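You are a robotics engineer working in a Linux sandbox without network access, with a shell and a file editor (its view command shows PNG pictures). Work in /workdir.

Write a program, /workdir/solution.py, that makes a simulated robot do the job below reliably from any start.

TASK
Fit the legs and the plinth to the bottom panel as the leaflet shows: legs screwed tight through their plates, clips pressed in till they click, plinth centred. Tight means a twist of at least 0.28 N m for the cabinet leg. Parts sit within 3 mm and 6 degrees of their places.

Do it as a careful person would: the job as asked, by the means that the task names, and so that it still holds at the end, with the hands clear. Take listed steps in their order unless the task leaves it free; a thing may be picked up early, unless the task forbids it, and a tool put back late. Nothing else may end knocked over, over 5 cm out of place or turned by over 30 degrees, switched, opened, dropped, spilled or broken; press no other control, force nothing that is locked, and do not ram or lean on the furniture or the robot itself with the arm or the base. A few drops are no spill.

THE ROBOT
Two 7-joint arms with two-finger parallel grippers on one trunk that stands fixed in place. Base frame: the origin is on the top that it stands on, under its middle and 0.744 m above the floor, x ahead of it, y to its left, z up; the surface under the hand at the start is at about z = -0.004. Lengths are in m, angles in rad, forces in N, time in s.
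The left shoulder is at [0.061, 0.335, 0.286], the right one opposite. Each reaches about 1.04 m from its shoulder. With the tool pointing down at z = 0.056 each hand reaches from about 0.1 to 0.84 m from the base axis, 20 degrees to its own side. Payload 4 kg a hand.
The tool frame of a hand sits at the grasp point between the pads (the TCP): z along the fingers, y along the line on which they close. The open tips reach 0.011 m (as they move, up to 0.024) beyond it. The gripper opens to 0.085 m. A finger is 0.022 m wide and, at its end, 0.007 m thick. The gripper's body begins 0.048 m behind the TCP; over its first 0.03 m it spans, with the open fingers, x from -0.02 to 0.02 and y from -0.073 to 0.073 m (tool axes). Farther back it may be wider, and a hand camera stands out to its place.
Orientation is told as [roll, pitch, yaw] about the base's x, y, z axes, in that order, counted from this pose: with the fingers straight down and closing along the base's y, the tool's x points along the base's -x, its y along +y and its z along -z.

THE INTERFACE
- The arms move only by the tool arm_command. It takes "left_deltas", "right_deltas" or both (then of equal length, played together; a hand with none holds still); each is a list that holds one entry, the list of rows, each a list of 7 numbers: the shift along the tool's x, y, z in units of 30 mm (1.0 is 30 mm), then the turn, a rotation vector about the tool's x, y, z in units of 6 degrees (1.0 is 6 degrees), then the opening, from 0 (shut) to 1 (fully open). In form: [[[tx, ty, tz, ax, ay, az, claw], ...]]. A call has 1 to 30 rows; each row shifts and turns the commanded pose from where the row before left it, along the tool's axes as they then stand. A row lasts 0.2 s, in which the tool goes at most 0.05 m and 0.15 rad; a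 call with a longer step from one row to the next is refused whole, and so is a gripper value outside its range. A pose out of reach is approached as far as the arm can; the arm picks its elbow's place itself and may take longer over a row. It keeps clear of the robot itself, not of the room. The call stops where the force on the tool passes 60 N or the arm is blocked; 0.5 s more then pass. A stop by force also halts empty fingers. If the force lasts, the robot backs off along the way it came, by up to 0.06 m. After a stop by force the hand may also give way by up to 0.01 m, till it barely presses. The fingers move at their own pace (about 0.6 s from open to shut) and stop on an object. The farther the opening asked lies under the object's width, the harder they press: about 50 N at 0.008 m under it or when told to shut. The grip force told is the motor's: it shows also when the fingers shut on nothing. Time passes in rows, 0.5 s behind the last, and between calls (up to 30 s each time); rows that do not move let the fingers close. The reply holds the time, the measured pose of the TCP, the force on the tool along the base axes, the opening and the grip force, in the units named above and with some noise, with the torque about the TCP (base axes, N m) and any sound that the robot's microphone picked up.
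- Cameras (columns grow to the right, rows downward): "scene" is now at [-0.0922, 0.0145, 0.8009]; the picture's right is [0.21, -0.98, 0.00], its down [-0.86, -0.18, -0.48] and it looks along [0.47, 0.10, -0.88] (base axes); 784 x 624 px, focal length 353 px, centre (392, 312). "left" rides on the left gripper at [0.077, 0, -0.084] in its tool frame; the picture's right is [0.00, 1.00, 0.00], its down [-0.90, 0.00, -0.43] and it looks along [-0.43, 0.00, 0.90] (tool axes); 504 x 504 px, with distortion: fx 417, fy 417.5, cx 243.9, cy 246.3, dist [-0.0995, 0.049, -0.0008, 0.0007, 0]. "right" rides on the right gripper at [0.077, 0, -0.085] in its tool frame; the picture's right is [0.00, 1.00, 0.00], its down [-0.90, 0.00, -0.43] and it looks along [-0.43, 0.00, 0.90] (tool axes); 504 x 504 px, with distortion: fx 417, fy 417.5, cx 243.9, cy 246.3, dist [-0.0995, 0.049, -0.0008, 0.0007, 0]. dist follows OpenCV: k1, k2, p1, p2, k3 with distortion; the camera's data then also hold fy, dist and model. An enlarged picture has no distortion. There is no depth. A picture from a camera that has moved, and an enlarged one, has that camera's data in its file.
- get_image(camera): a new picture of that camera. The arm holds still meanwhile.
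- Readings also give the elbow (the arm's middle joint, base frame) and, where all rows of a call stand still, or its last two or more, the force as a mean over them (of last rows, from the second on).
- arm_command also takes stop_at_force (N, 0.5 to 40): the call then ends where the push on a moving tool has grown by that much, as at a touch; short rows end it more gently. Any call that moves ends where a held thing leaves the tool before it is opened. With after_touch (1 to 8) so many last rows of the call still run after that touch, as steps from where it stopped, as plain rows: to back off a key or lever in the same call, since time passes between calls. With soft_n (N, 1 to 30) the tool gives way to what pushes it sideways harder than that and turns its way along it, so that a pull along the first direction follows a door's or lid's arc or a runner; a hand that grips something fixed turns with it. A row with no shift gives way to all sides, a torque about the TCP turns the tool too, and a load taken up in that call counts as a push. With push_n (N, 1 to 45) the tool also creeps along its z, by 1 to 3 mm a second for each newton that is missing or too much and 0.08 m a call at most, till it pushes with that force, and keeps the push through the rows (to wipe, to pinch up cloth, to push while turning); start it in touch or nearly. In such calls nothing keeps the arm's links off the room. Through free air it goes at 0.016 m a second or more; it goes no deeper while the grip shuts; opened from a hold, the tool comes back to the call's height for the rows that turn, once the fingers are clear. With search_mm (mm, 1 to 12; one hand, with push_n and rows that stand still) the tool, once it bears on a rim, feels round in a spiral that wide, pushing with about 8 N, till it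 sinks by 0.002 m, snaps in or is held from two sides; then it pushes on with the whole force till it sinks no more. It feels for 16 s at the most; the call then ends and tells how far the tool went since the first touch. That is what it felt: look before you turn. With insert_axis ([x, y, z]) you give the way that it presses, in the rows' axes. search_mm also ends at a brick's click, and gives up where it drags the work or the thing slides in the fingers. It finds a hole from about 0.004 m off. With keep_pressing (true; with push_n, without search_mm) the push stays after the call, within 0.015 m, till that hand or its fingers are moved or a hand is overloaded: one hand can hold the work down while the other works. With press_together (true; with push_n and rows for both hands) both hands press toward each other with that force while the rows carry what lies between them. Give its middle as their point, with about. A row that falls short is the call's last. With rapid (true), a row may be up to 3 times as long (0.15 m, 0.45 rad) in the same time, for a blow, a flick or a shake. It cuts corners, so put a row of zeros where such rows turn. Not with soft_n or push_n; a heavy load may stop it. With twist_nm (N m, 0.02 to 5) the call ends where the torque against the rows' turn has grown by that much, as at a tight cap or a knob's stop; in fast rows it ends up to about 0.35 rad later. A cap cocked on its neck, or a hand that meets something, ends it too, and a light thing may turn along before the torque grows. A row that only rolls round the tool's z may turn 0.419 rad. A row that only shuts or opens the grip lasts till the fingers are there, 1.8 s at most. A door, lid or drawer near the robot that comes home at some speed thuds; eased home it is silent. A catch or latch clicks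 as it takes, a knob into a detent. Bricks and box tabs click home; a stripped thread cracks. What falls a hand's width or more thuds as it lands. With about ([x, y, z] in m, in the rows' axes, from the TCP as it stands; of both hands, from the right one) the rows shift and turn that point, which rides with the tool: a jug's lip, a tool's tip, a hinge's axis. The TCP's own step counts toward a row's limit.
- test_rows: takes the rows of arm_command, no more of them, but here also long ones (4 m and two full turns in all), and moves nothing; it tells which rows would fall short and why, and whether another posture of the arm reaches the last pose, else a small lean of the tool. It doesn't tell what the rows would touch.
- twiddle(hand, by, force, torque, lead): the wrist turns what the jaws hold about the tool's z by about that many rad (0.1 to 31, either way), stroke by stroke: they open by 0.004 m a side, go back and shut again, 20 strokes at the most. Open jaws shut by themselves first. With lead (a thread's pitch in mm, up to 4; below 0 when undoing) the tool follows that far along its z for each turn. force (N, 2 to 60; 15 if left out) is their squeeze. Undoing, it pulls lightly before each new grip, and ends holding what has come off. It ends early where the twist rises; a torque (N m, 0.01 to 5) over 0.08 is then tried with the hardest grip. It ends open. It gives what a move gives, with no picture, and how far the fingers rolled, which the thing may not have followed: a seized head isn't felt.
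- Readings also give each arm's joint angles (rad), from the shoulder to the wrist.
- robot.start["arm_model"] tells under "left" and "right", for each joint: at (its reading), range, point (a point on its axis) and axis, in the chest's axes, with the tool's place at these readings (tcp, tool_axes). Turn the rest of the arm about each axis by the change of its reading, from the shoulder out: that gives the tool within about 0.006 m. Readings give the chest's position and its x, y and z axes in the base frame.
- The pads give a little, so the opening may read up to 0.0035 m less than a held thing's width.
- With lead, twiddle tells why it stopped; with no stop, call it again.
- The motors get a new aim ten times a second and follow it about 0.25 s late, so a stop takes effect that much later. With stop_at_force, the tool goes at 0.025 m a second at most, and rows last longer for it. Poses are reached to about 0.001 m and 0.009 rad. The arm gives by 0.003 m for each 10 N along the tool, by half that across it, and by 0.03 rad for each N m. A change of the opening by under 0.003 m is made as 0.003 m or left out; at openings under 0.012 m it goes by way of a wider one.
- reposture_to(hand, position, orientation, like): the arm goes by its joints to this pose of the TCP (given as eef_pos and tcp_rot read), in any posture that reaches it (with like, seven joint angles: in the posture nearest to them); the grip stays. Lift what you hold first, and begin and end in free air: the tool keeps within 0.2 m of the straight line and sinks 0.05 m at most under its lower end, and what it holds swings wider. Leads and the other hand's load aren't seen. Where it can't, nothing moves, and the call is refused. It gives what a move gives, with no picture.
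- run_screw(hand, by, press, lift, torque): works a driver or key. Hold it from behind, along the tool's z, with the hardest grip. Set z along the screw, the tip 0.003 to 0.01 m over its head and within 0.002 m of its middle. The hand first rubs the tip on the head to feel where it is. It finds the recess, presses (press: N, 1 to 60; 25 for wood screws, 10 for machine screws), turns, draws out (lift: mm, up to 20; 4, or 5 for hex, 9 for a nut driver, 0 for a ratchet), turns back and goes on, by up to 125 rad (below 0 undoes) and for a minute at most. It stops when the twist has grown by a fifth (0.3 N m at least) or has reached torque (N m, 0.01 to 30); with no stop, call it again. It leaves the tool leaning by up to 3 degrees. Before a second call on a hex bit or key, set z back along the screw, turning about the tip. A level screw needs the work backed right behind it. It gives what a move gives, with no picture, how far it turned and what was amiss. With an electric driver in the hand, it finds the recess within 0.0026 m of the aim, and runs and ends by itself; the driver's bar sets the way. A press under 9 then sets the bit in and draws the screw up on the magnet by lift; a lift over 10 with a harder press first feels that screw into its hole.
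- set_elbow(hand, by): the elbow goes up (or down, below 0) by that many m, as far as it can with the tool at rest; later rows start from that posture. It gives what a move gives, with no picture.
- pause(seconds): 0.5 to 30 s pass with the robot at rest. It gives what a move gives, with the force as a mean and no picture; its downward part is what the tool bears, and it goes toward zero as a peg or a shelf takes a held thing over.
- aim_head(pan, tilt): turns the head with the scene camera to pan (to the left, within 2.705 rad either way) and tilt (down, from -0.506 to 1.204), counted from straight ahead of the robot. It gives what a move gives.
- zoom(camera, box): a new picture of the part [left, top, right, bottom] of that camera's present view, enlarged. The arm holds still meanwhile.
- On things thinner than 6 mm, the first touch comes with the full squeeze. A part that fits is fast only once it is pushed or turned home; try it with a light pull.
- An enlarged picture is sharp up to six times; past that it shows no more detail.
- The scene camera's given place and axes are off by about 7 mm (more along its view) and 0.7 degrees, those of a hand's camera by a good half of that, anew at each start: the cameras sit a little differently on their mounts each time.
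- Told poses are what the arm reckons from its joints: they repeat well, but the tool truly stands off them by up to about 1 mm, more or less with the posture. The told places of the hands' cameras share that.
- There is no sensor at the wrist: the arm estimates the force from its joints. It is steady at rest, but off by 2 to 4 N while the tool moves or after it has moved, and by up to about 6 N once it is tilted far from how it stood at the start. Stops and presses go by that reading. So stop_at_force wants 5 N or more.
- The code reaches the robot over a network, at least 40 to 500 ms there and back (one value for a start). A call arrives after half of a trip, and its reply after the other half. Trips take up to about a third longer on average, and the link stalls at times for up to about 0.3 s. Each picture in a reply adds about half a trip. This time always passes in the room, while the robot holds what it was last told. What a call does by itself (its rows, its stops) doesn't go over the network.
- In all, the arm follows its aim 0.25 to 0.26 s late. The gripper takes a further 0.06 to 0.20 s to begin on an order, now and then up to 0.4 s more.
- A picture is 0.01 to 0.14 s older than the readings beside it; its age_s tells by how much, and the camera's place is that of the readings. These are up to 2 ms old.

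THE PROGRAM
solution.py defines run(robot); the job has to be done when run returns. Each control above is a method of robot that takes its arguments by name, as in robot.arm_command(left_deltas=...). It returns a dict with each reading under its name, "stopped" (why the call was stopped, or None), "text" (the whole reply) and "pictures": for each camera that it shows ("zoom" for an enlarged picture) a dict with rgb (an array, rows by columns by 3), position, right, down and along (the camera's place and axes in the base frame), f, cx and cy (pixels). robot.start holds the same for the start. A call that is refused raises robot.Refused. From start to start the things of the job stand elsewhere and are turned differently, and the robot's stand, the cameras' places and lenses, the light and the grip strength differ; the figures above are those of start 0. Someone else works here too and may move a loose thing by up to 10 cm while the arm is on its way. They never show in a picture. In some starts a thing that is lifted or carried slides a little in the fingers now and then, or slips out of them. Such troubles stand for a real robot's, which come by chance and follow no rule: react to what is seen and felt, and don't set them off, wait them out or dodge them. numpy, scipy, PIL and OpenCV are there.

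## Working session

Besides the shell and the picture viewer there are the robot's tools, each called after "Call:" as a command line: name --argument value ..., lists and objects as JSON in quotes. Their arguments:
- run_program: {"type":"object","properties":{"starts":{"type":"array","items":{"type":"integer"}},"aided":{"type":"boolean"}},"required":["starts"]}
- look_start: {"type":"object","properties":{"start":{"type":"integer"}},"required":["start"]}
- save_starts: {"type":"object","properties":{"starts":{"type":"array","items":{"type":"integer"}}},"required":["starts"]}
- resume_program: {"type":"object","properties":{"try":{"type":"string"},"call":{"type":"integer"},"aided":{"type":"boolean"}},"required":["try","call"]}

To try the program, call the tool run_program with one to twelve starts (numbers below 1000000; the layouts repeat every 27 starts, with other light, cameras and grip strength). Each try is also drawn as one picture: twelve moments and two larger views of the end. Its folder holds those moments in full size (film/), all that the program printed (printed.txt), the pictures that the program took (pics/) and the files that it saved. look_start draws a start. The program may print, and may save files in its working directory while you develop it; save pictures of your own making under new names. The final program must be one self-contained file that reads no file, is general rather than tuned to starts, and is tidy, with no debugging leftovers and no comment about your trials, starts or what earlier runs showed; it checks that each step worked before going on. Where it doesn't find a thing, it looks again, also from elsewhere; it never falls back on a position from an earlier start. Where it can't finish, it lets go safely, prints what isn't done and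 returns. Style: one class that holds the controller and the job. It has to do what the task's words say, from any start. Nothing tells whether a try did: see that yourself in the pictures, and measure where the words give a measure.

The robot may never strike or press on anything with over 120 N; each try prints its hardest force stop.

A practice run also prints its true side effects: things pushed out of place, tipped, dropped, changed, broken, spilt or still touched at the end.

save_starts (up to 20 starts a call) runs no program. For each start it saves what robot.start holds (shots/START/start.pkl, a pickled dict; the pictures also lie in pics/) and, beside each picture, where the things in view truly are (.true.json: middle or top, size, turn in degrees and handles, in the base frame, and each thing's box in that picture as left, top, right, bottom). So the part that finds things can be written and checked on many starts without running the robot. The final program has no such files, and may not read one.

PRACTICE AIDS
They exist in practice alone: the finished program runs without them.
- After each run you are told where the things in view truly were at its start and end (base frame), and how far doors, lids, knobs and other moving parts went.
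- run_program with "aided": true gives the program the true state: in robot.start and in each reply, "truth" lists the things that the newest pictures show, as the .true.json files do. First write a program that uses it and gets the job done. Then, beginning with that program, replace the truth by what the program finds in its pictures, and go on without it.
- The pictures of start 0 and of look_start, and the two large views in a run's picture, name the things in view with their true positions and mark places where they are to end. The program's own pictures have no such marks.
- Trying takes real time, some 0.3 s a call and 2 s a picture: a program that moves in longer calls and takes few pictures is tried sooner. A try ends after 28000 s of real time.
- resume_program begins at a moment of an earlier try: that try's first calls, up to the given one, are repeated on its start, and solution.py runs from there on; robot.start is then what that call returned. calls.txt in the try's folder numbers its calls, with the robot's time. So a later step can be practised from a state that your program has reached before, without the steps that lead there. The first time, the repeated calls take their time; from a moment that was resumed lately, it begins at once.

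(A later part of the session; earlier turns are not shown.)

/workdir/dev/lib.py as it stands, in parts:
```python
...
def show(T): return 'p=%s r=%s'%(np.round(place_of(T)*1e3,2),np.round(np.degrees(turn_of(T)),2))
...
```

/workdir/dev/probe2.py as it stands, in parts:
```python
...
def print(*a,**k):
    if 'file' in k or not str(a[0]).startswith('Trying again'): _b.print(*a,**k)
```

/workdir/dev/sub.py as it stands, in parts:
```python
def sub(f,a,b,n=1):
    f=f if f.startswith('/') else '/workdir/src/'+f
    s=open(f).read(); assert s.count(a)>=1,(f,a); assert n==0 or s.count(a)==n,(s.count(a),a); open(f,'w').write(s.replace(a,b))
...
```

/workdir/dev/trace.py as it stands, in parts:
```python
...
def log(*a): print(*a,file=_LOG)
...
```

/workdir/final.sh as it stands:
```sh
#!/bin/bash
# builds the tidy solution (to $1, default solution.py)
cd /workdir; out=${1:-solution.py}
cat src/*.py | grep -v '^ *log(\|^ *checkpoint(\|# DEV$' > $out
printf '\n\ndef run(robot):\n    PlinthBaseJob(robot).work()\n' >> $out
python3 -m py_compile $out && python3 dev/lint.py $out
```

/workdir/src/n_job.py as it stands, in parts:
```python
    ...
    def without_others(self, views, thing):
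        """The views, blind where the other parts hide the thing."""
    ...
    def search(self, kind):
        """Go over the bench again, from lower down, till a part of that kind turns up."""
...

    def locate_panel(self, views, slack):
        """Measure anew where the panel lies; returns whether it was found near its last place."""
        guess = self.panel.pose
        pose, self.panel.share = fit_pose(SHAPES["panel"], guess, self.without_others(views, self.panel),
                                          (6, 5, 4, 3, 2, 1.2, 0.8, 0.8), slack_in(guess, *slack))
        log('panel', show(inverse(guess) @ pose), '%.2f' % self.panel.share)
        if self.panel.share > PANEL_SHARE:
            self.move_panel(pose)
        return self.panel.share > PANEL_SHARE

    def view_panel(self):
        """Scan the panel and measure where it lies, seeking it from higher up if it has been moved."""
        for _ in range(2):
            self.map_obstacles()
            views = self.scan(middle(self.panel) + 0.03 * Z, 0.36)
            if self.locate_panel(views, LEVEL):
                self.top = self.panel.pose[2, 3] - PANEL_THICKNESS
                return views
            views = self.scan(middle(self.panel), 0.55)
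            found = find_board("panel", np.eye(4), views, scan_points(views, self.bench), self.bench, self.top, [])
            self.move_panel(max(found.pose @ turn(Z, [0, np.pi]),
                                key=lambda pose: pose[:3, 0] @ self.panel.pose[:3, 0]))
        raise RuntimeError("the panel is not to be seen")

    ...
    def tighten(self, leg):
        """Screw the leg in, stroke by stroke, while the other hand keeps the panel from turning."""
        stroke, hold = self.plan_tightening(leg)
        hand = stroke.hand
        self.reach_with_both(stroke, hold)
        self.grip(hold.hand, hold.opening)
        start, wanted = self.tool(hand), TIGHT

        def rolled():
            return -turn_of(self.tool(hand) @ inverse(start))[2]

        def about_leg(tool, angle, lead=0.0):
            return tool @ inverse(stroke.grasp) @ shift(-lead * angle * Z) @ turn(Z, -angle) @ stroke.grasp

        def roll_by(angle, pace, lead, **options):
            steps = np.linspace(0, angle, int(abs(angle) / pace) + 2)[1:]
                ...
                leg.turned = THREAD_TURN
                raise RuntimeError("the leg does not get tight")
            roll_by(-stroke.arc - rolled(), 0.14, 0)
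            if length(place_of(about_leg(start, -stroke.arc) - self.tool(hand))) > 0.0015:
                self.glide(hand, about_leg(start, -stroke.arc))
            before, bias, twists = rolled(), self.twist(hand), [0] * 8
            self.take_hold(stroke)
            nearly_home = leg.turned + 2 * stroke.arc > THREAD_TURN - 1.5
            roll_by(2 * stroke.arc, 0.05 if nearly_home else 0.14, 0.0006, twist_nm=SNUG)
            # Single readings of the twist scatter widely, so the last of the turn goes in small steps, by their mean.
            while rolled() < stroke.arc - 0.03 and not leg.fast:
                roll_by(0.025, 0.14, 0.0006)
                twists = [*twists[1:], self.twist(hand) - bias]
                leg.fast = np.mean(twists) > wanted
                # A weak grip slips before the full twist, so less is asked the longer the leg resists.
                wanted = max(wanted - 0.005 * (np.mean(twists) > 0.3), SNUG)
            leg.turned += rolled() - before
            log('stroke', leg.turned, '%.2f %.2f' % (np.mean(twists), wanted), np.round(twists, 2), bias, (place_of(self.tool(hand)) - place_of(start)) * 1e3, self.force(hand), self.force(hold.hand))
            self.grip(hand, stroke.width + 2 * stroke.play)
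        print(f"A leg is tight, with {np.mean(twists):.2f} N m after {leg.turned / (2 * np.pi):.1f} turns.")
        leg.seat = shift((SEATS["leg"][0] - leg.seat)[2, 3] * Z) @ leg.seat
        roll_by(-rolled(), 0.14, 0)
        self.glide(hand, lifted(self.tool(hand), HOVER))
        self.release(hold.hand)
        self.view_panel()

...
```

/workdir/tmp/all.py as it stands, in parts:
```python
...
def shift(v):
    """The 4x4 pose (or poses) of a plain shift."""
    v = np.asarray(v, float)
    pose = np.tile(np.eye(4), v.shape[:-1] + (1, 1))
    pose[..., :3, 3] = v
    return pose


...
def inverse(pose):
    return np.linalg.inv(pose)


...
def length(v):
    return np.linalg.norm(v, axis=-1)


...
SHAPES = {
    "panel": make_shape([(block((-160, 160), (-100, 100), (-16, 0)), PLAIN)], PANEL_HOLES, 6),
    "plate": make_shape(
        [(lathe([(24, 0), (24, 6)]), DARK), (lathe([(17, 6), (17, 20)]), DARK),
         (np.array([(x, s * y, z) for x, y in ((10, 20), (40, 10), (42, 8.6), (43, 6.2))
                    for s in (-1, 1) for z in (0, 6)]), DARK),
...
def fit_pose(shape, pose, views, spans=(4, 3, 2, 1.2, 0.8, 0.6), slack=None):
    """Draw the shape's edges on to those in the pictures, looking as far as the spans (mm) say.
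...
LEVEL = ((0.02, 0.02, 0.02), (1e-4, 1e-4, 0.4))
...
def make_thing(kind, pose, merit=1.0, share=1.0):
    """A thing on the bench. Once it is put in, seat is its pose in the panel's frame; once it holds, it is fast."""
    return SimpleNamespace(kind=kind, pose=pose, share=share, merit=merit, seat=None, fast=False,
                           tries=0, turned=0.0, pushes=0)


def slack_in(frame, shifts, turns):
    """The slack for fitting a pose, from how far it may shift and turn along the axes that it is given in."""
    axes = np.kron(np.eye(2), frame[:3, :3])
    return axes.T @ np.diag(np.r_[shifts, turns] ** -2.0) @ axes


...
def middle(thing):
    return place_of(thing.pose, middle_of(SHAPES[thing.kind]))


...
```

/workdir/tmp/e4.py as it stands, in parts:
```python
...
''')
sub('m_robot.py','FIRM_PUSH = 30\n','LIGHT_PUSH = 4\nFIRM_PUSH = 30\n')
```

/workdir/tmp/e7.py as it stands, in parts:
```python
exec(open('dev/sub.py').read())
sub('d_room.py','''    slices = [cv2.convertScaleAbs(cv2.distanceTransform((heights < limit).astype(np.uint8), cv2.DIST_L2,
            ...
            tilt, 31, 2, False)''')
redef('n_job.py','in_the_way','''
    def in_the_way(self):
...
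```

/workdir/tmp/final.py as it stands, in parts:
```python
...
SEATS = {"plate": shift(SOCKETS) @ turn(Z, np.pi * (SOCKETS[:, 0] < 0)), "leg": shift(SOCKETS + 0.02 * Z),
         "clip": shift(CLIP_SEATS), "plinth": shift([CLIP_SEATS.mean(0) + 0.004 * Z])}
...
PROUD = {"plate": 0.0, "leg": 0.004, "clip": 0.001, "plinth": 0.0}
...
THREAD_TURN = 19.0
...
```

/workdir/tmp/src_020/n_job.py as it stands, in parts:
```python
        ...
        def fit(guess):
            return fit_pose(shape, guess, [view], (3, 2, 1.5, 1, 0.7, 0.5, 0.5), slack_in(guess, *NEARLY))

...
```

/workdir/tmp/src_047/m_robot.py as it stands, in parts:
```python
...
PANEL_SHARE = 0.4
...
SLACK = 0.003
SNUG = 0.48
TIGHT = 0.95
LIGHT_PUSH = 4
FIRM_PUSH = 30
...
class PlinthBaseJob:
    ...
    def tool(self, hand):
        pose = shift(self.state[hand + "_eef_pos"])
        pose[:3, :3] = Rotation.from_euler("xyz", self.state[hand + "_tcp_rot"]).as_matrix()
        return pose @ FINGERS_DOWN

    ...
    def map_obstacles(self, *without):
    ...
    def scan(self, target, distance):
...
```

```bash
cd /workdir && export OMP_NUM_THREADS=1 && python3 - <<'E'
exec(open('dev/sub.py').read())
sub('n_job.py','''    def locate_panel(self, views, slack):
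        """Measure anew where the panel lies; returns whether it was found near its last place."""
        guess = self.panel.pose
        pose, self.panel.share = fit_pose(SHAPES["panel"], guess, self.without_others(views, self.panel),
                                          (6, 5, 4, 3, 2, 1.2, 0.8, 0.8), slack_in(guess, *slack))
        log('panel', show(inverse(guess) @ pose), '%.2f' % self.panel.share)
''','''    def locate_panel(self, views, slack, slides=(0,)):
        """Measure anew where the panel lies, from its last place slid lengthwise; returns whether it was found."""
        views = self.without_others(views, self.panel)
        fits = [fit_pose(SHAPES["panel"], guess, views, (6, 5, 4, 3, 2, 1.2, 0.8, 0.8), slack_in(guess, *slack))
                for guess in self.panel.pose @ shift(np.outer(slides, X))]
        pose, self.panel.share = max(fits, key=lambda fit: fit[1])
        log('panel', show(inverse(self.panel.pose) @ pose), '%.2f' % self.panel.share)
''')
sub('n_job.py','''        for _ in range(2):
            self.map_obstacles()
            views = self.scan(middle(self.panel) + 0.03 * Z, 0.36)
            if self.locate_panel(views, LEVEL):
''','''        for least in (1.5 * PANEL_SHARE, PANEL_SHARE):
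            self.map_obstacles()
            views = self.scan(middle(self.panel) + 0.03 * Z, 0.36)
            # Its long edges alone make a fair fit, so it is first tried at many places along its length.
            self.locate_panel(views, LEVEL, np.linspace(-0.048, 0.048, 13))
            if self.locate_panel(views, LEVEL) and self.panel.share > least:
''')
sub('n_job.py','''        start, wanted = self.tool(hand), TIGHT
''','''        start, self.panel.share = self.tool(hand), 0
''')
sub('n_job.py','''                leg.fast = np.mean(twists) > wanted
                # A weak grip slips before the full twist, so less is asked the longer the leg resists.
                wanted = max(wanted - 0.005 * (np.mean(twists) > 0.3), SNUG)
''','''                leg.twist, leg.resisted = max(leg.twist, np.mean(twists)), leg.resisted + (np.mean(twists) > 0.3)
                # A leg rolls out of fingers that slip on it, so less is asked the longer it has resisted.
                leg.fast = leg.twist > max(FULL_TWIST - 0.015 * leg.resisted, LEAST_TWIST)
''')
sub('n_job.py',"(np.mean(twists), wanted)","(leg.twist, leg.resisted)")
sub('n_job.py',"with {np.mean(twists):.2f} N m","with {leg.twist:.2f} N m")
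sub('n_job.py',"twist_nm=SNUG)","twist_nm=SNUG_TWIST)")
sub('m_robot.py','''SNUG = 0.48
TIGHT = 0.95
''','''LEAST_TWIST = 0.42
SNUG_TWIST = 0.48
FULL_TWIST = 0.88
''')
E
grep -n "turned=0.0" src/*.py; sed -i 's/tries=0, turned=0.0, pushes=0)/tries=0, turned=0.0, twist=0.0, resisted=0, pushes=0)/' src/*.py; grep -n "SNUG\b\|TIGHT\b\|locate_panel" src/*.py
cat > dev/t92.py <<'E'
import re,sys,numpy as np
for run in sys.argv[1:]:
    out=[]
    for blk in open(run+'/trace.txt').read().split('> tighten')[1:]:
        L=blk.split('CHECKPOINT')[0].split('\n'); strokes=[]; cur=None; prev=0
        for l in L:
            m=re.search(r' T \[[^,]*, [^,]*, ([^\]]*)\] w ([\d.]+) ([\d.]+)',l)
            if not m: continue
            tz,w,g=map(float,m.groups())
            if g<20: cur=None; prev=tz
            elif 'twist_nm' in l:
                if cur is None: cur=[]; strokes.append(cur); bias=prev
            elif cur is not None: cur.append(tz-bias)
        peak=res=0; done=None; total=0
        for s in strokes:
            tw=[0]*8
            for x in s:
                tw=[*tw[1:],x]; peak=max(peak,np.mean(tw)); res+=np.mean(tw)>0.3
                if done is None and peak>max(0.88-0.015*res,0.42): done='%.2f@%d'%(peak,res)
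        if strokes: out.append('%s(%d%s)'%(done,res,'X' if 'left the tool' in blk.split('CHECKPOINT')[0] else ''))
    print(run,*out)
E
python3 dev/t92.py runs/04[5679]_*
```

```text
src/f_find.py:29:                           tries=0, turned=0.0, pushes=0)
src/n_job.py:142:    def locate_panel(self, views, slack, slides=(0,)):
src/n_job.py:159:            self.locate_panel(views, LEVEL, np.linspace(-0.048, 0.048, 13))
src/n_job.py:160:            if self.locate_panel(views, LEVEL) and self.panel.share > least:
src/n_job.py:575:        if not self.locate_panel([*views, self.look(hand)], FLOATING) and not held.waited:
runs/045_start119 0.85@9(10) 0.85@7(12) 0.78@7(8) 0.85@6(10)
runs/045_start121 0.83@11(12) 0.77@12(14) 0.85@5(11) 0.69@14(16)
runs/045_start123
runs/045_start124 0.74@11(14) 0.84@9(10) 0.84@9(10) 0.80@6(8)
runs/045_start125 0.81@8(9) 0.82@9(20) 0.76@12(13) 0.85@7(9)
runs/045_start126 0.74@11(14) 0.83@6(8) 0.86@8(11) 0.83@6(12)
runs/045_start132 0.88@6(7) 0.88@10(11) 0.86@7(8) 0.80@6(8)
runs/046_start117 0.77@9(14) 0.82@6(15) 0.71@12(15) 0.76@9(15)
runs/046_start123 0.77@9(31) 0.77@8(29) 0.86@9(10) 0.79@8(30)
runs/046_start128 0.82@4(5) 0.92@8(8) 0.76@8(10) 0.83@8(9)
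runs/046_start130 0.78@7(12) 0.81@6(8) 0.77@8(12) 0.82@6(7)
runs/046_start134 0.85@8(13) 0.83@6(7) 0.77@8(11) 0.74@14(26)
runs/046_start135 0.79@9(11) 0.77@10(12) 0.76@10(15) 0.86@11(12)
runs/046_start91 0.73@10(16) 0.88@10(12) 0.73@11(14) 0.91@6(7)
runs/047_start109 0.78@7(12) 0.89@8(9) 0.78@7(10) 0.77@8(14)
runs/047_start110 0.84@11(12) 0.85@10(11) 0.82@5(11) 0.74@10(12)
runs/047_start111 0.79@10(11) 0.86@5(7) 0.82@7(10) 1.00@6(6)
runs/047_start112 0.82@7(13) 0.84@7(8) 0.85@7(12) 0.81@6(12)
runs/047_start113 0.91@5(11) 0.83@7(10) 0.84@6(7) 0.81@10(11)
runs/047_start114 0.83@6(23) 0.83@11(12) 0.71@12(45) 0.75@13(15)
runs/047_start115 0.93@8(8) 0.83@5(7) 0.81@6(8) 0.85@5(6)
runs/049_start122 0.71@14(44X) 0.69@13(31X) 0.77@8(38) 0.69@13(26X) 0.76@9(24) 0.67@15(35) 0.75@9(43X) 0.68@14(47)
runs/049_start129 0.81@6(56) 0.77@11(22) 0.82@6(9) 0.78@7(14)
```

```bash
cd /workdir && python3 - <<'E'
exec(open('dev/sub.py').read())
sub('n_job.py','''            leg.turned += rolled() - before
''','''            leg.turned += rolled() - before
            to_go = 0 if leg.fast else max(1 - leg.turned / THREAD_TURN, 0)
            leg.seat = shift(((SEATS["leg"][0] - leg.seat)[2, 3] + to_go * PROUD["leg"]) * Z) @ leg.seat
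''')
sub('n_job.py','''        leg.seat = shift((SEATS["leg"][0] - leg.seat)[2, 3] * Z) @ leg.seat
''','')
E
sed -n '/def tighten/,/def push_home/p' src/n_job.py | grep -v " log("; ./final.sh tmp/final.py; ./build.sh dev/trace.py dev/full.py; cat ee.sh
```

```text
    def tighten(self, leg):
        """Screw the leg in, stroke by stroke, while the other hand keeps the panel from turning."""
        stroke, hold = self.plan_tightening(leg)
        hand = stroke.hand
        self.reach_with_both(stroke, hold)
        self.grip(hold.hand, hold.opening)
        start, self.panel.share = self.tool(hand), 0

        def rolled():
            return -turn_of(self.tool(hand) @ inverse(start))[2]

        def about_leg(tool, angle, lead=0.0):
            return tool @ inverse(stroke.grasp) @ shift(-lead * angle * Z) @ turn(Z, -angle) @ stroke.grasp

        def roll_by(angle, pace, lead, **options):
            steps = np.linspace(0, angle, int(abs(angle) / pace) + 2)[1:]
            stopped = self.follow({hand: [about_leg(self.tool(hand), step, lead) for step in steps]}, **options)
            if stopped and "torque" not in stopped:
                raise RuntimeError(stopped)

        while not leg.fast:
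            if leg.turned > THREAD_TURN + 12:
                leg.turned = THREAD_TURN
                raise RuntimeError("the leg does not get tight")
            roll_by(-stroke.arc - rolled(), 0.14, 0)
            if length(place_of(about_leg(start, -stroke.arc) - self.tool(hand))) > 0.0015:
                self.glide(hand, about_leg(start, -stroke.arc))
            before, bias, twists = rolled(), self.twist(hand), [0] * 8
            self.take_hold(stroke)
            nearly_home = leg.turned + 2 * stroke.arc > THREAD_TURN - 1.5
            roll_by(2 * stroke.arc, 0.05 if nearly_home else 0.14, 0.0006, twist_nm=SNUG_TWIST)
            # Single readings of the twist scatter widely, so the last of the turn goes in small steps, by their mean.
            while rolled() < stroke.arc - 0.03 and not leg.fast:
                roll_by(0.025, 0.14, 0.0006)
                twists = [*twists[1:], self.twist(hand) - bias]
                leg.twist, leg.resisted = max(leg.twist, np.mean(twists)), leg.resisted + (np.mean(twists) > 0.3)
                # A leg rolls out of fingers that slip on it, so less is asked the longer it has resisted.
                leg.fast = leg.twist > max(FULL_TWIST - 0.015 * leg.resisted, LEAST_TWIST)
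            leg.turned += rolled() - before
            to_go = 0 if leg.fast else max(1 - leg.turned / THREAD_TURN, 0)
            leg.seat = shift(((SEATS["leg"][0] - leg.seat)[2, 3] + to_go * PROUD["leg"]) * Z) @ leg.seat
            self.grip(hand, stroke.width + 2 * stroke.play)
        print(f"A leg is tight, with {leg.twist:.2f} N m after {leg.turned / (2 * np.pi):.1f} turns.")
        roll_by(-rolled(), 0.14, 0)
        self.glide(hand, lifted(self.tool(hand), HOVER))
        self.release(hold.hand)
        self.view_panel()

    def push_home(self, hand, bias, clicks, full=FULL_PUSH, abreast=None):
unused: ['run', '__init__']
unused local smooth_costs {'result'}
2424 lines; longer than 120: 0 max 120
#!/bin/bash
# mishaps of runs, with repeats folded
for r in "$@"; do echo "== $r"; ./ev.sh $r | grep '!!' | awk '{n=$1; k=$2; s=$0; sub(/.*!! /,"",s); s=k": "substr(s,1,50); if(!(s in c)) o[++m]=s; c[s]++; if(c[s]<=6) at[s]=at[s]" "n} END{for(i=1;i<=m;i++) print c[o[i]]"x",o[i],"@"at[o[i]]}'; done
```

Call:
run_program --starts '[122,114,136,137,138,139,140]' --aided true

```text
start 122: the program ran to its end; ended at 1535 s after 931 calls; force stops 0; side effects: none; picture: runs/050_start122/film.png
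truly, at the start (base frame, m): bottom panel middle [0.35, 0.353, 0.0], turned -47.0 degrees; leg plate middle [0.739, 0.624, 0.006], turned 25.0 degrees; leg plate middle [0.584, 0.695, 0.006], turned 43.0 degrees; leg plate middle [0.68, 0.508, 0.012], turned -135.0 degrees; leg plate middle [0.639, 0.124, 0.006], turned 170.0 degrees; plinth board middle [0.551, 0.19, 0.036], turned -135.0 degrees; cabinet leg middle [0.377, 0.091, 0.009], turned -27.0 degrees; cabinet leg middle [0.146, 0.186, 0.009], turned 35.0 degrees; cabinet leg middle [0.205, 0.284, 0.009], turned 110.0 degrees; cabinet leg middle [0.338, 0.029, 0.009], turned 134.0 degrees; plinth clip middle [0.827, 0.514, 0.002], turned 11.0 degrees; plinth clip middle [0.593, 0.318, 0.002], turned -45.0 degrees; leaflet middle [0.437, -0.126, 0.125], turned -136.0 degrees; plate holder middle [0.641, 0.469, -0.001], turned -135.0 degrees; leg holder middle [0.204, 0.057, 0.012], turned -135.0 degrees; plinth rest middle [0.551, 0.19, 0.005], turned -135.0 degrees
truly, at the end (base frame, m): bottom panel middle [0.347, 0.354, 0.0], turned -54.0 degrees; leg plate middle [0.236, 0.424, 0.014], turned 125.0 degrees; leg plate middle [0.318, 0.482, 0.014], turned 125.0 degrees; leg plate middle [0.458, 0.284, 0.014], turned -55.0 degrees; leg plate middle [0.377, 0.226, 0.014], turned -55.0 degrees; plinth board middle [0.276, 0.303, 0.051], turned -54.0 degrees; cabinet leg middle [0.323, 0.474, 0.044], turned -75.0 degrees; cabinet leg middle [0.241, 0.416, 0.044], turned -45.0 degrees; cabinet leg middle [0.372, 0.234, 0.044], turned 176.0 degrees; cabinet leg middle [0.453, 0.292, 0.044], turned 80.0 degrees; plinth clip middle [0.305, 0.262, 0.017], turned -54.0 degrees; plinth clip middle [0.247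, 0.343, 0.017], turned -54.0 degrees; plinth rest middle [0.551, 0.19, 0.005], turned -135.0 degrees; leg holder middle [0.204, 0.057, 0.012], turned -135.0 degrees; plate holder middle [0.64, 0.469, -0.001], turned -135.0 degrees
A leg is tight, with 0.67 N m after 3.1 turns.
A leg is tight, with 0.69 N m after 3.1 turns.
A leg is tight, with 0.72 N m after 3.1 turns.
A leg is tight, with 0.60 N m after 3.1 turns.
All parts are fitted: 2 clicks were heard, and the plinth is 0.6 mm off centre.
EVAL  plate xy2.0 z0 leg xy1.4 z0 clip xy0.6 z1 plinth xy0.8 z1

start 114: the program ran to its end; ended at 1530 s after 872 calls; force stops 0; side effects: none; picture: runs/050_start114/film.png
truly, at the start (base frame, m): bottom panel middle [0.302, 0.328, 0.003], turned -101.0 degrees; leg plate middle [0.525, 0.707, 0.009], turned 122.0 degrees; leg plate middle [0.177, 0.741, 0.009], turned 96.0 degrees; leg plate middle [0.173, 0.62, 0.009], turned -12.0 degrees; plinth board middle [0.489, 0.367, 0.039], turned -96.0 degrees; cabinet leg middle [0.457, 0.038, 0.012], turned -35.0 degrees; cabinet leg middle [0.293, -0.1, 0.012], turned 110.0 degrees; cabinet leg middle [0.464, -0.041, 0.012], turned 0.0 degrees; cabinet leg middle [0.168, 0.103, 0.012], turned 28.0 degrees; plinth clip middle [0.609, 0.47, 0.005], turned -46.0 degrees; leg holder middle [0.311, 0.026, 0.015], turned -93.0 degrees; leaflet middle [0.61, 0.041, 0.128], turned -93.0 degrees; plinth rest middle [0.489, 0.367, 0.008], turned -96.0 degrees; plate holder middle [0.356, 0.625, 0.002], turned -93.0 degrees
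truly, at the end (base frame, m): bottom panel middle [0.3, 0.325, 0.003], turned -104.0 degrees; leg plate middle [0.281, 0.455, 0.017], turned 76.0 degrees; leg plate middle [0.221, 0.22, 0.017], turned -104.0 degrees; leg plate middle [0.378, 0.431, 0.017], turned 77.0 degrees; leg plate middle [0.318, 0.196, 0.017], turned -103.0 degrees; plinth board middle [0.214, 0.347, 0.054], turned -104.0 degrees; cabinet leg middle [0.321, 0.205, 0.047], turned -85.0 degrees; cabinet leg middle [0.278, 0.446, 0.047], turned -120.0 degrees; cabinet leg middle [0.224, 0.229, 0.047], turned 26.0 degrees; cabinet leg middle [0.375, 0.422, 0.047], turned -151.0 degrees; plinth clip middle [0.226, 0.395, 0.02], turned 76.0 degrees; plinth clip middle [0.202, 0.298, 0.02], turned 76.0 degrees; plinth rest middle [0.489, 0.367, 0.008], turned -96.0 degrees; leg holder middle [0.311, 0.026, 0.015], turned -93.0 degrees; plate holder middle [0.356, 0.625, 0.002], turned -93.0 degrees; bush plate middle [0.294, -0.298, 0.001], turned -93.0 degrees
A leg is tight, with 0.74 N m after 3.1 turns.
A leg is tight, with 0.80 N m after 3.1 turns.
A leg is tight, with 0.69 N m after 3.1 turns.
A leg is tight, with 0.72 N m after 3.1 turns.
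All parts are fitted: 2 clicks were heard, and the plinth is 0.1 mm off centre.
EVAL  plate xy1.5 z0 leg xy0.9 z0 clip xy0.7 z1 plinth xy0.9 z1

start 136: the program ran to its end; ended at 1797 s after 805 calls; force stops 0; side effects: none; picture: runs/050_start136/film.png
truly, at the start (base frame, m): bottom panel middle [0.354, 0.289, 0.002], turned -104.0 degrees; leg plate middle [0.221, 0.697, 0.008], turned 117.0 degrees; leg plate middle [0.648, 0.385, 0.008], turned 178.0 degrees; leg plate middle [0.532, 0.681, 0.008], turned 140.0 degrees; leg plate middle [0.635, 0.503, 0.008], turned 7.0 degrees; plinth board middle [0.514, 0.291, 0.038], turned -104.0 degrees; cabinet leg middle [0.084, 0.08, 0.01], turned -102.0 degrees; cabinet leg middle [0.4, -0.117, 0.01], turned 4.0 degrees; cabinet leg middle [0.356, -0.181, 0.01], turned 62.0 degrees; cabinet leg middle [0.143, -0.078, 0.01], turned -57.0 degrees; plinth clip middle [0.301, 0.573, 0.003], turned -102.0 degrees; leg holder middle [0.356, 0.002, 0.014], turned -85.0 degrees; leaflet middle [0.6, 0.025, 0.126], turned -104.0 degrees; plate holder middle [0.441, 0.577, 0.001], turned -104.0 degrees; plinth rest middle [0.514, 0.291, 0.007], turned -104.0 degrees
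truly, at the end (base frame, m): bottom panel middle [0.355, 0.295, 0.002], turned -110.0 degrees; leg plate middle [0.36, 0.164, 0.015], turned -110.0 degrees; leg plate middle [0.349, 0.427, 0.015], turned 70.0 degrees; leg plate middle [0.266, 0.198, 0.015], turned -110.0 degrees; leg plate middle [0.443, 0.392, 0.015], turned 70.0 degrees; plinth board middle [0.272, 0.326, 0.052], turned -110.0 degrees; cabinet leg middle [0.44, 0.383, 0.045], turned -149.0 degrees; cabinet leg middle [0.346, 0.418, 0.045], turned 144.0 degrees; cabinet leg middle [0.269, 0.207, 0.045], turned 64.0 degrees; cabinet leg middle [0.363, 0.173, 0.045], turned -24.0 degrees; plinth clip middle [0.255, 0.278, 0.018], turned -110.0 degrees; plinth clip middle [0.289, 0.372, 0.018], turned -110.0 degrees; plinth rest middle [0.514, 0.291, 0.007], turned -104.0 degrees; leg holder middle [0.356, 0.002, 0.014], turned -84.0 degrees; plate holder middle [0.441, 0.577, 0.001], turned -104.0 degrees; leaflet middle [0.6, 0.025, 0.126], turned -104.0 degrees
A leg is tight, with 0.85 N m after 3.1 turns.
A leg is tight, with 0.89 N m after 3.1 turns.
A leg is tight, with 0.83 N m after 3.0 turns.
A leg is tight, with 0.92 N m after 3.1 turns.
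All parts are fitted: 2 clicks were heard, and the plinth is 0.3 mm off centre.
EVAL  plate xy0.9 z1 leg xy0.8 z1 clip xy0.4 z0 plinth xy1.0 z0

start 137: the program ran to its end; ended at 1894 s after 1042 calls; force stops 0; side effects: none; picture: runs/050_start137/film.png
truly, at the start (base frame, m): bottom panel middle [0.259, -0.166, 0.008], turned 71.0 degrees; leg plate middle [0.21, 0.286, 0.014], turned 20.0 degrees; leg plate middle [0.396, 0.139, 0.02], turned -81.0 degrees; leg plate middle [0.139, 0.06, 0.014], turned 176.0 degrees; leg plate middle [0.565, -0.025, 0.014], turned -1.0 degrees; plinth board middle [0.49, -0.116, 0.044], turned -75.0 degrees; cabinet leg middle [0.538, -0.327, 0.016], turned -5.0 degrees; cabinet leg middle [0.178, -0.433, 0.016], turned 139.0 degrees; cabinet leg middle [0.299, -0.546, 0.016], turned 48.0 degrees; cabinet leg middle [0.465, -0.532, 0.016], turned 52.0 degrees; plinth clip middle [0.508, 0.267, 0.009], turned -69.0 degrees; plinth clip middle [0.502, 0.104, 0.009], turned -32.0 degrees; bush plate middle [0.448, -0.754, 0.006], turned -81.0 degrees; leg holder middle [0.396, -0.433, 0.02], turned -81.0 degrees; plinth rest middle [0.49, -0.116, 0.013], turned -75.0 degrees; jig fence middle [0.54, -0.795, 0.007], turned -81.0 degrees
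truly, at the end (base frame, m): bottom panel middle [0.268, -0.157, 0.008], turned 66.0 degrees; leg plate middle [0.265, -0.289, 0.021], turned -113.0 degrees; leg plate middle [0.362, -0.066, 0.021], turned 66.0 degrees; leg plate middle [0.173, -0.249, 0.021], turned -114.0 degrees; leg plate middle [0.271, -0.025, 0.021], turned 66.0 degrees; plinth board middle [0.348, -0.192, 0.058], turned -114.0 degrees; cabinet leg middle [0.267, -0.035, 0.051], turned -52.0 degrees; cabinet leg middle [0.177, -0.24, 0.051], turned 26.0 degrees; cabinet leg middle [0.358, -0.075, 0.051], turned 45.0 degrees; cabinet leg middle [0.269, -0.28, 0.051], turned 63.0 degrees; plinth clip middle [0.368, -0.147, 0.024], turned 66.0 degrees; plinth clip middle [0.328, -0.238, 0.024], turned -114.0 degrees; plinth rest middle [0.49, -0.116, 0.013], turned -75.0 degrees; plate holder middle [0.316, 0.161, 0.007], turned -81.0 degrees; leg holder middle [0.396, -0.433, 0.02], turned -81.0 degrees
A leg is tight, with 0.77 N m after 3.1 turns.
A leg is tight, with 0.73 N m after 3.1 turns.
A leg is tight, with 0.78 N m after 3.1 turns.
A leg is tight, with 0.79 N m after 3.1 turns.
All parts are fitted: 2 clicks were heard, and the plinth is 0.2 mm off centre.
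EVAL  plate xy1.3 z1 leg xy1.2 z1 clip xy0.7 z0 plinth xy0.9 z0

start 138: the program ran to its end; ended at 1537 s after 950 calls; force stops 0; side effects: none; picture: runs/050_start138/film.png
truly, at the start (base frame, m): bottom panel middle [0.32, 0.004, 0.002], turned -88.0 degrees; leg plate middle [0.563, 0.269, 0.008], turned 96.0 degrees; leg plate middle [0.549, 0.053, 0.008], turned -51.0 degrees; leg plate middle [0.472, 0.466, 0.008], turned 80.0 degrees; plinth board middle [0.455, 0.051, 0.038], turned -87.0 degrees; cabinet leg middle [0.178, -0.299, 0.011], turned 34.0 degrees; cabinet leg middle [0.312, -0.477, 0.011], turned -92.0 degrees; cabinet leg middle [0.421, -0.243, 0.011], turned -53.0 degrees; cabinet leg middle [0.473, -0.383, 0.011], turned 4.0 degrees; plinth clip middle [0.163, 0.219, 0.003], turned -121.0 degrees; plinth clip middle [0.066, 0.067, 0.003], turned 100.0 degrees; leaflet middle [0.612, -0.258, 0.126], turned -88.0 degrees; plinth rest middle [0.455, 0.051, 0.007], turned -87.0 degrees; leg holder middle [0.318, -0.286, 0.014], turned -98.0 degrees; plate holder middle [0.309, 0.302, 0.001], turned -88.0 degrees
truly, at the end (base frame, m): bottom panel middle [0.315, -0.002, 0.002], turned -93.0 degrees; leg plate middle [0.258, -0.12, 0.016], turned -94.0 degrees; leg plate middle [0.358, -0.126, 0.016], turned -93.0 degrees; leg plate middle [0.272, 0.123, 0.016], turned 86.0 degrees; leg plate middle [0.371, 0.117, 0.016], turned 87.0 degrees; plinth board middle [0.227, 0.003, 0.052], turned -93.0 degrees; cabinet leg middle [0.358, -0.116, 0.046], turned 49.0 degrees; cabinet leg middle [0.259, -0.111, 0.046], turned 3.0 degrees; cabinet leg middle [0.271, 0.113, 0.046], turned -126.0 degrees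; cabinet leg middle [0.371, 0.107, 0.046], turned -133.0 degrees; plinth clip middle [0.224, -0.047, 0.018], turned 87.0 degrees; plinth clip middle [0.23, 0.053, 0.018], turned 87.0 degrees; plinth rest middle [0.455, 0.051, 0.007], turned -87.0 degrees; plate holder middle [0.309, 0.302, 0.001], turned -88.0 degrees; leg holder middle [0.318, -0.286, 0.014], turned -98.0 degrees
A leg is tight, with 0.59 N m after 3.2 turns.
A leg is tight, with 0.54 N m after 3.2 turns.
A leg is tight, with 0.62 N m after 3.2 turns.
A leg is tight, with 0.57 N m after 3.1 turns.
All parts are fitted: 2 clicks were heard, and the plinth is 0.1 mm off centre.
EVAL  plate xy1.2 z0 leg xy1.2 z0 clip xy0.6 z0 plinth xy0.4 z0

start 139: the program ran to its end; ended at 1444 s after 859 calls; force stops 0; side effects: none; picture: runs/050_start139/film.png
truly, at the start (base frame, m): bottom panel middle [0.317, 0.309, 0.008], turned -90.0 degrees; leg plate middle [0.652, 0.375, 0.014], turned -8.0 degrees; leg plate middle [0.632, 0.607, 0.014], turned -137.0 degrees; leg plate middle [0.161, 0.581, 0.014], turned 159.0 degrees; leg plate middle [0.279, 0.758, 0.014], turned 176.0 degrees; plinth board middle [0.482, 0.328, 0.044], turned -96.0 degrees; cabinet leg middle [0.417, 0.104, 0.017], turned 115.0 degrees; cabinet leg middle [0.459, 0.041, 0.017], turned -73.0 degrees; cabinet leg middle [0.075, 0.165, 0.017], turned 153.0 degrees; cabinet leg middle [0.166, 0.045, 0.016], turned -89.0 degrees; plinth clip middle [0.374, 0.733, 0.009], turned 172.0 degrees; leg holder middle [0.326, 0.001, 0.02], turned -93.0 degrees; leaflet middle [0.626, 0.018, 0.132], turned -93.0 degrees; door hinge middle [0.235, 1.027, 0.026], turned -93.0 degrees; plate holder middle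 [0.368, 0.6, 0.007], turned -93.0 degrees; door hinge middle [0.324, 1.023, 0.026], turned -93.0 degrees
truly, at the end (base frame, m): bottom panel middle [0.314, 0.309, 0.008], turned -97.0 degrees; leg plate middle [0.348, 0.182, 0.022], turned -97.0 degrees; leg plate middle [0.249, 0.194, 0.022], turned -97.0 degrees; leg plate middle [0.378, 0.423, 0.022], turned 83.0 degrees; leg plate middle [0.279, 0.436, 0.022], turned 83.0 degrees; plinth board middle [0.226, 0.32, 0.058], turned -97.0 degrees; cabinet leg middle [0.251, 0.204, 0.052], turned 65.0 degrees; cabinet leg middle [0.35, 0.192, 0.052], turned -110.0 degrees; cabinet leg middle [0.377, 0.414, 0.052], turned 10.0 degrees; cabinet leg middle [0.278, 0.426, 0.052], turned -143.0 degrees; plinth clip middle [0.221, 0.27, 0.024], turned 83.0 degrees; plinth clip middle [0.233, 0.37, 0.024], turned -97.0 degrees; plinth rest middle [0.481, 0.328, 0.013], turned -96.0 degrees; plate holder middle [0.368, 0.6, 0.007], turned -93.0 degrees; leg holder middle [0.326, 0.001, 0.02], turned -93.0 degrees
A leg is tight, with 0.73 N m after 3.1 turns.
A leg is tight, with 0.83 N m after 3.0 turns.
A leg is tight, with 0.82 N m after 3.1 turns.
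A leg is tight, with 0.78 N m after 3.1 turns.
All parts are fitted: 2 clicks were heard, and the plinth is 0.5 mm off centre.
EVAL  plate xy0.9 z0 leg xy0.3 z0 clip xy0.7 z0 plinth xy0.7 z0

start 140: the program ran to its end; ended at 1642 s after 926 calls; force stops 0; side effects: none; picture: runs/050_start140/film.png
truly, at the start (base frame, m): bottom panel middle [0.228, 0.318, -0.001], turned -105.0 degrees; leg plate middle [0.596, 0.681, 0.005], turned -42.0 degrees; leg plate middle [0.551, 0.252, 0.005], turned -116.0 degrees; leg plate middle [0.574, 0.37, 0.005], turned 27.0 degrees; leg plate middle [0.618, 0.517, 0.005], turned -54.0 degrees; plinth board middle [0.398, 0.239, 0.035], turned -101.0 degrees; cabinet leg middle [0.306, -0.187, 0.007], turned -15.0 degrees; cabinet leg middle [0.035, 0.099, 0.007], turned 165.0 degrees; cabinet leg middle [0.401, 0.001, 0.007], turned -105.0 degrees; cabinet leg middle [0.169, -0.137, 0.007], turned 160.0 degrees; plinth clip middle [0.457, 0.7, 0.0], turned 58.0 degrees; plinth clip middle [0.282, 0.615, 0.0], turned 106.0 degrees; leaflet middle [0.549, -0.035, 0.123], turned -104.0 degrees; leg holder middle [0.246, -0.01, 0.011], turned -104.0 degrees; plate holder middle [0.407, 0.568, -0.002], turned -104.0 degrees; plinth rest middle [0.398, 0.239, 0.004], turned -101.0 degrees
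truly, at the end (base frame, m): bottom panel middle [0.271, 0.311, -0.001], turned -101.0 degrees; leg plate middle [0.198, 0.202, 0.012], turned -100.0 degrees; leg plate middle [0.344, 0.421, 0.012], turned 79.0 degrees; leg plate middle [0.297, 0.182, 0.012], turned -102.0 degrees; leg plate middle [0.246, 0.44, 0.012], turned 78.0 degrees; plinth board middle [0.185, 0.328, 0.049], turned -101.0 degrees; cabinet leg middle [0.2, 0.211, 0.042], turned -90.0 degrees; cabinet leg middle [0.298, 0.191, 0.042], turned 153.0 degrees; cabinet leg middle [0.244, 0.431, 0.042], turned 45.0 degrees; cabinet leg middle [0.342, 0.411, 0.042], turned -83.0 degrees; plinth clip middle [0.175, 0.279, 0.015], turned 79.0 degrees; plinth clip middle [0.195, 0.377, 0.015], turned -101.0 degrees; plinth rest middle [0.398, 0.239, 0.004], turned -101.0 degrees; leg holder middle [0.246, -0.01, 0.011], turned -104.0 degrees; plate holder middle [0.407, 0.568, -0.002], turned -104.0 degrees
A leg is tight, with 0.78 N m after 3.1 turns.
A leg is tight, with 0.70 N m after 3.1 turns.
A leg is tight, with 0.80 N m after 3.1 turns.
A leg is tight, with 0.74 N m after 3.1 turns.
All parts are fitted: 2 clicks were heard, and the plinth is 0.2 mm off centre.
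EVAL  plate xy1.0 z1 leg xy0.9 z1 clip xy0.9 z0 plinth xy0.4 z0
```

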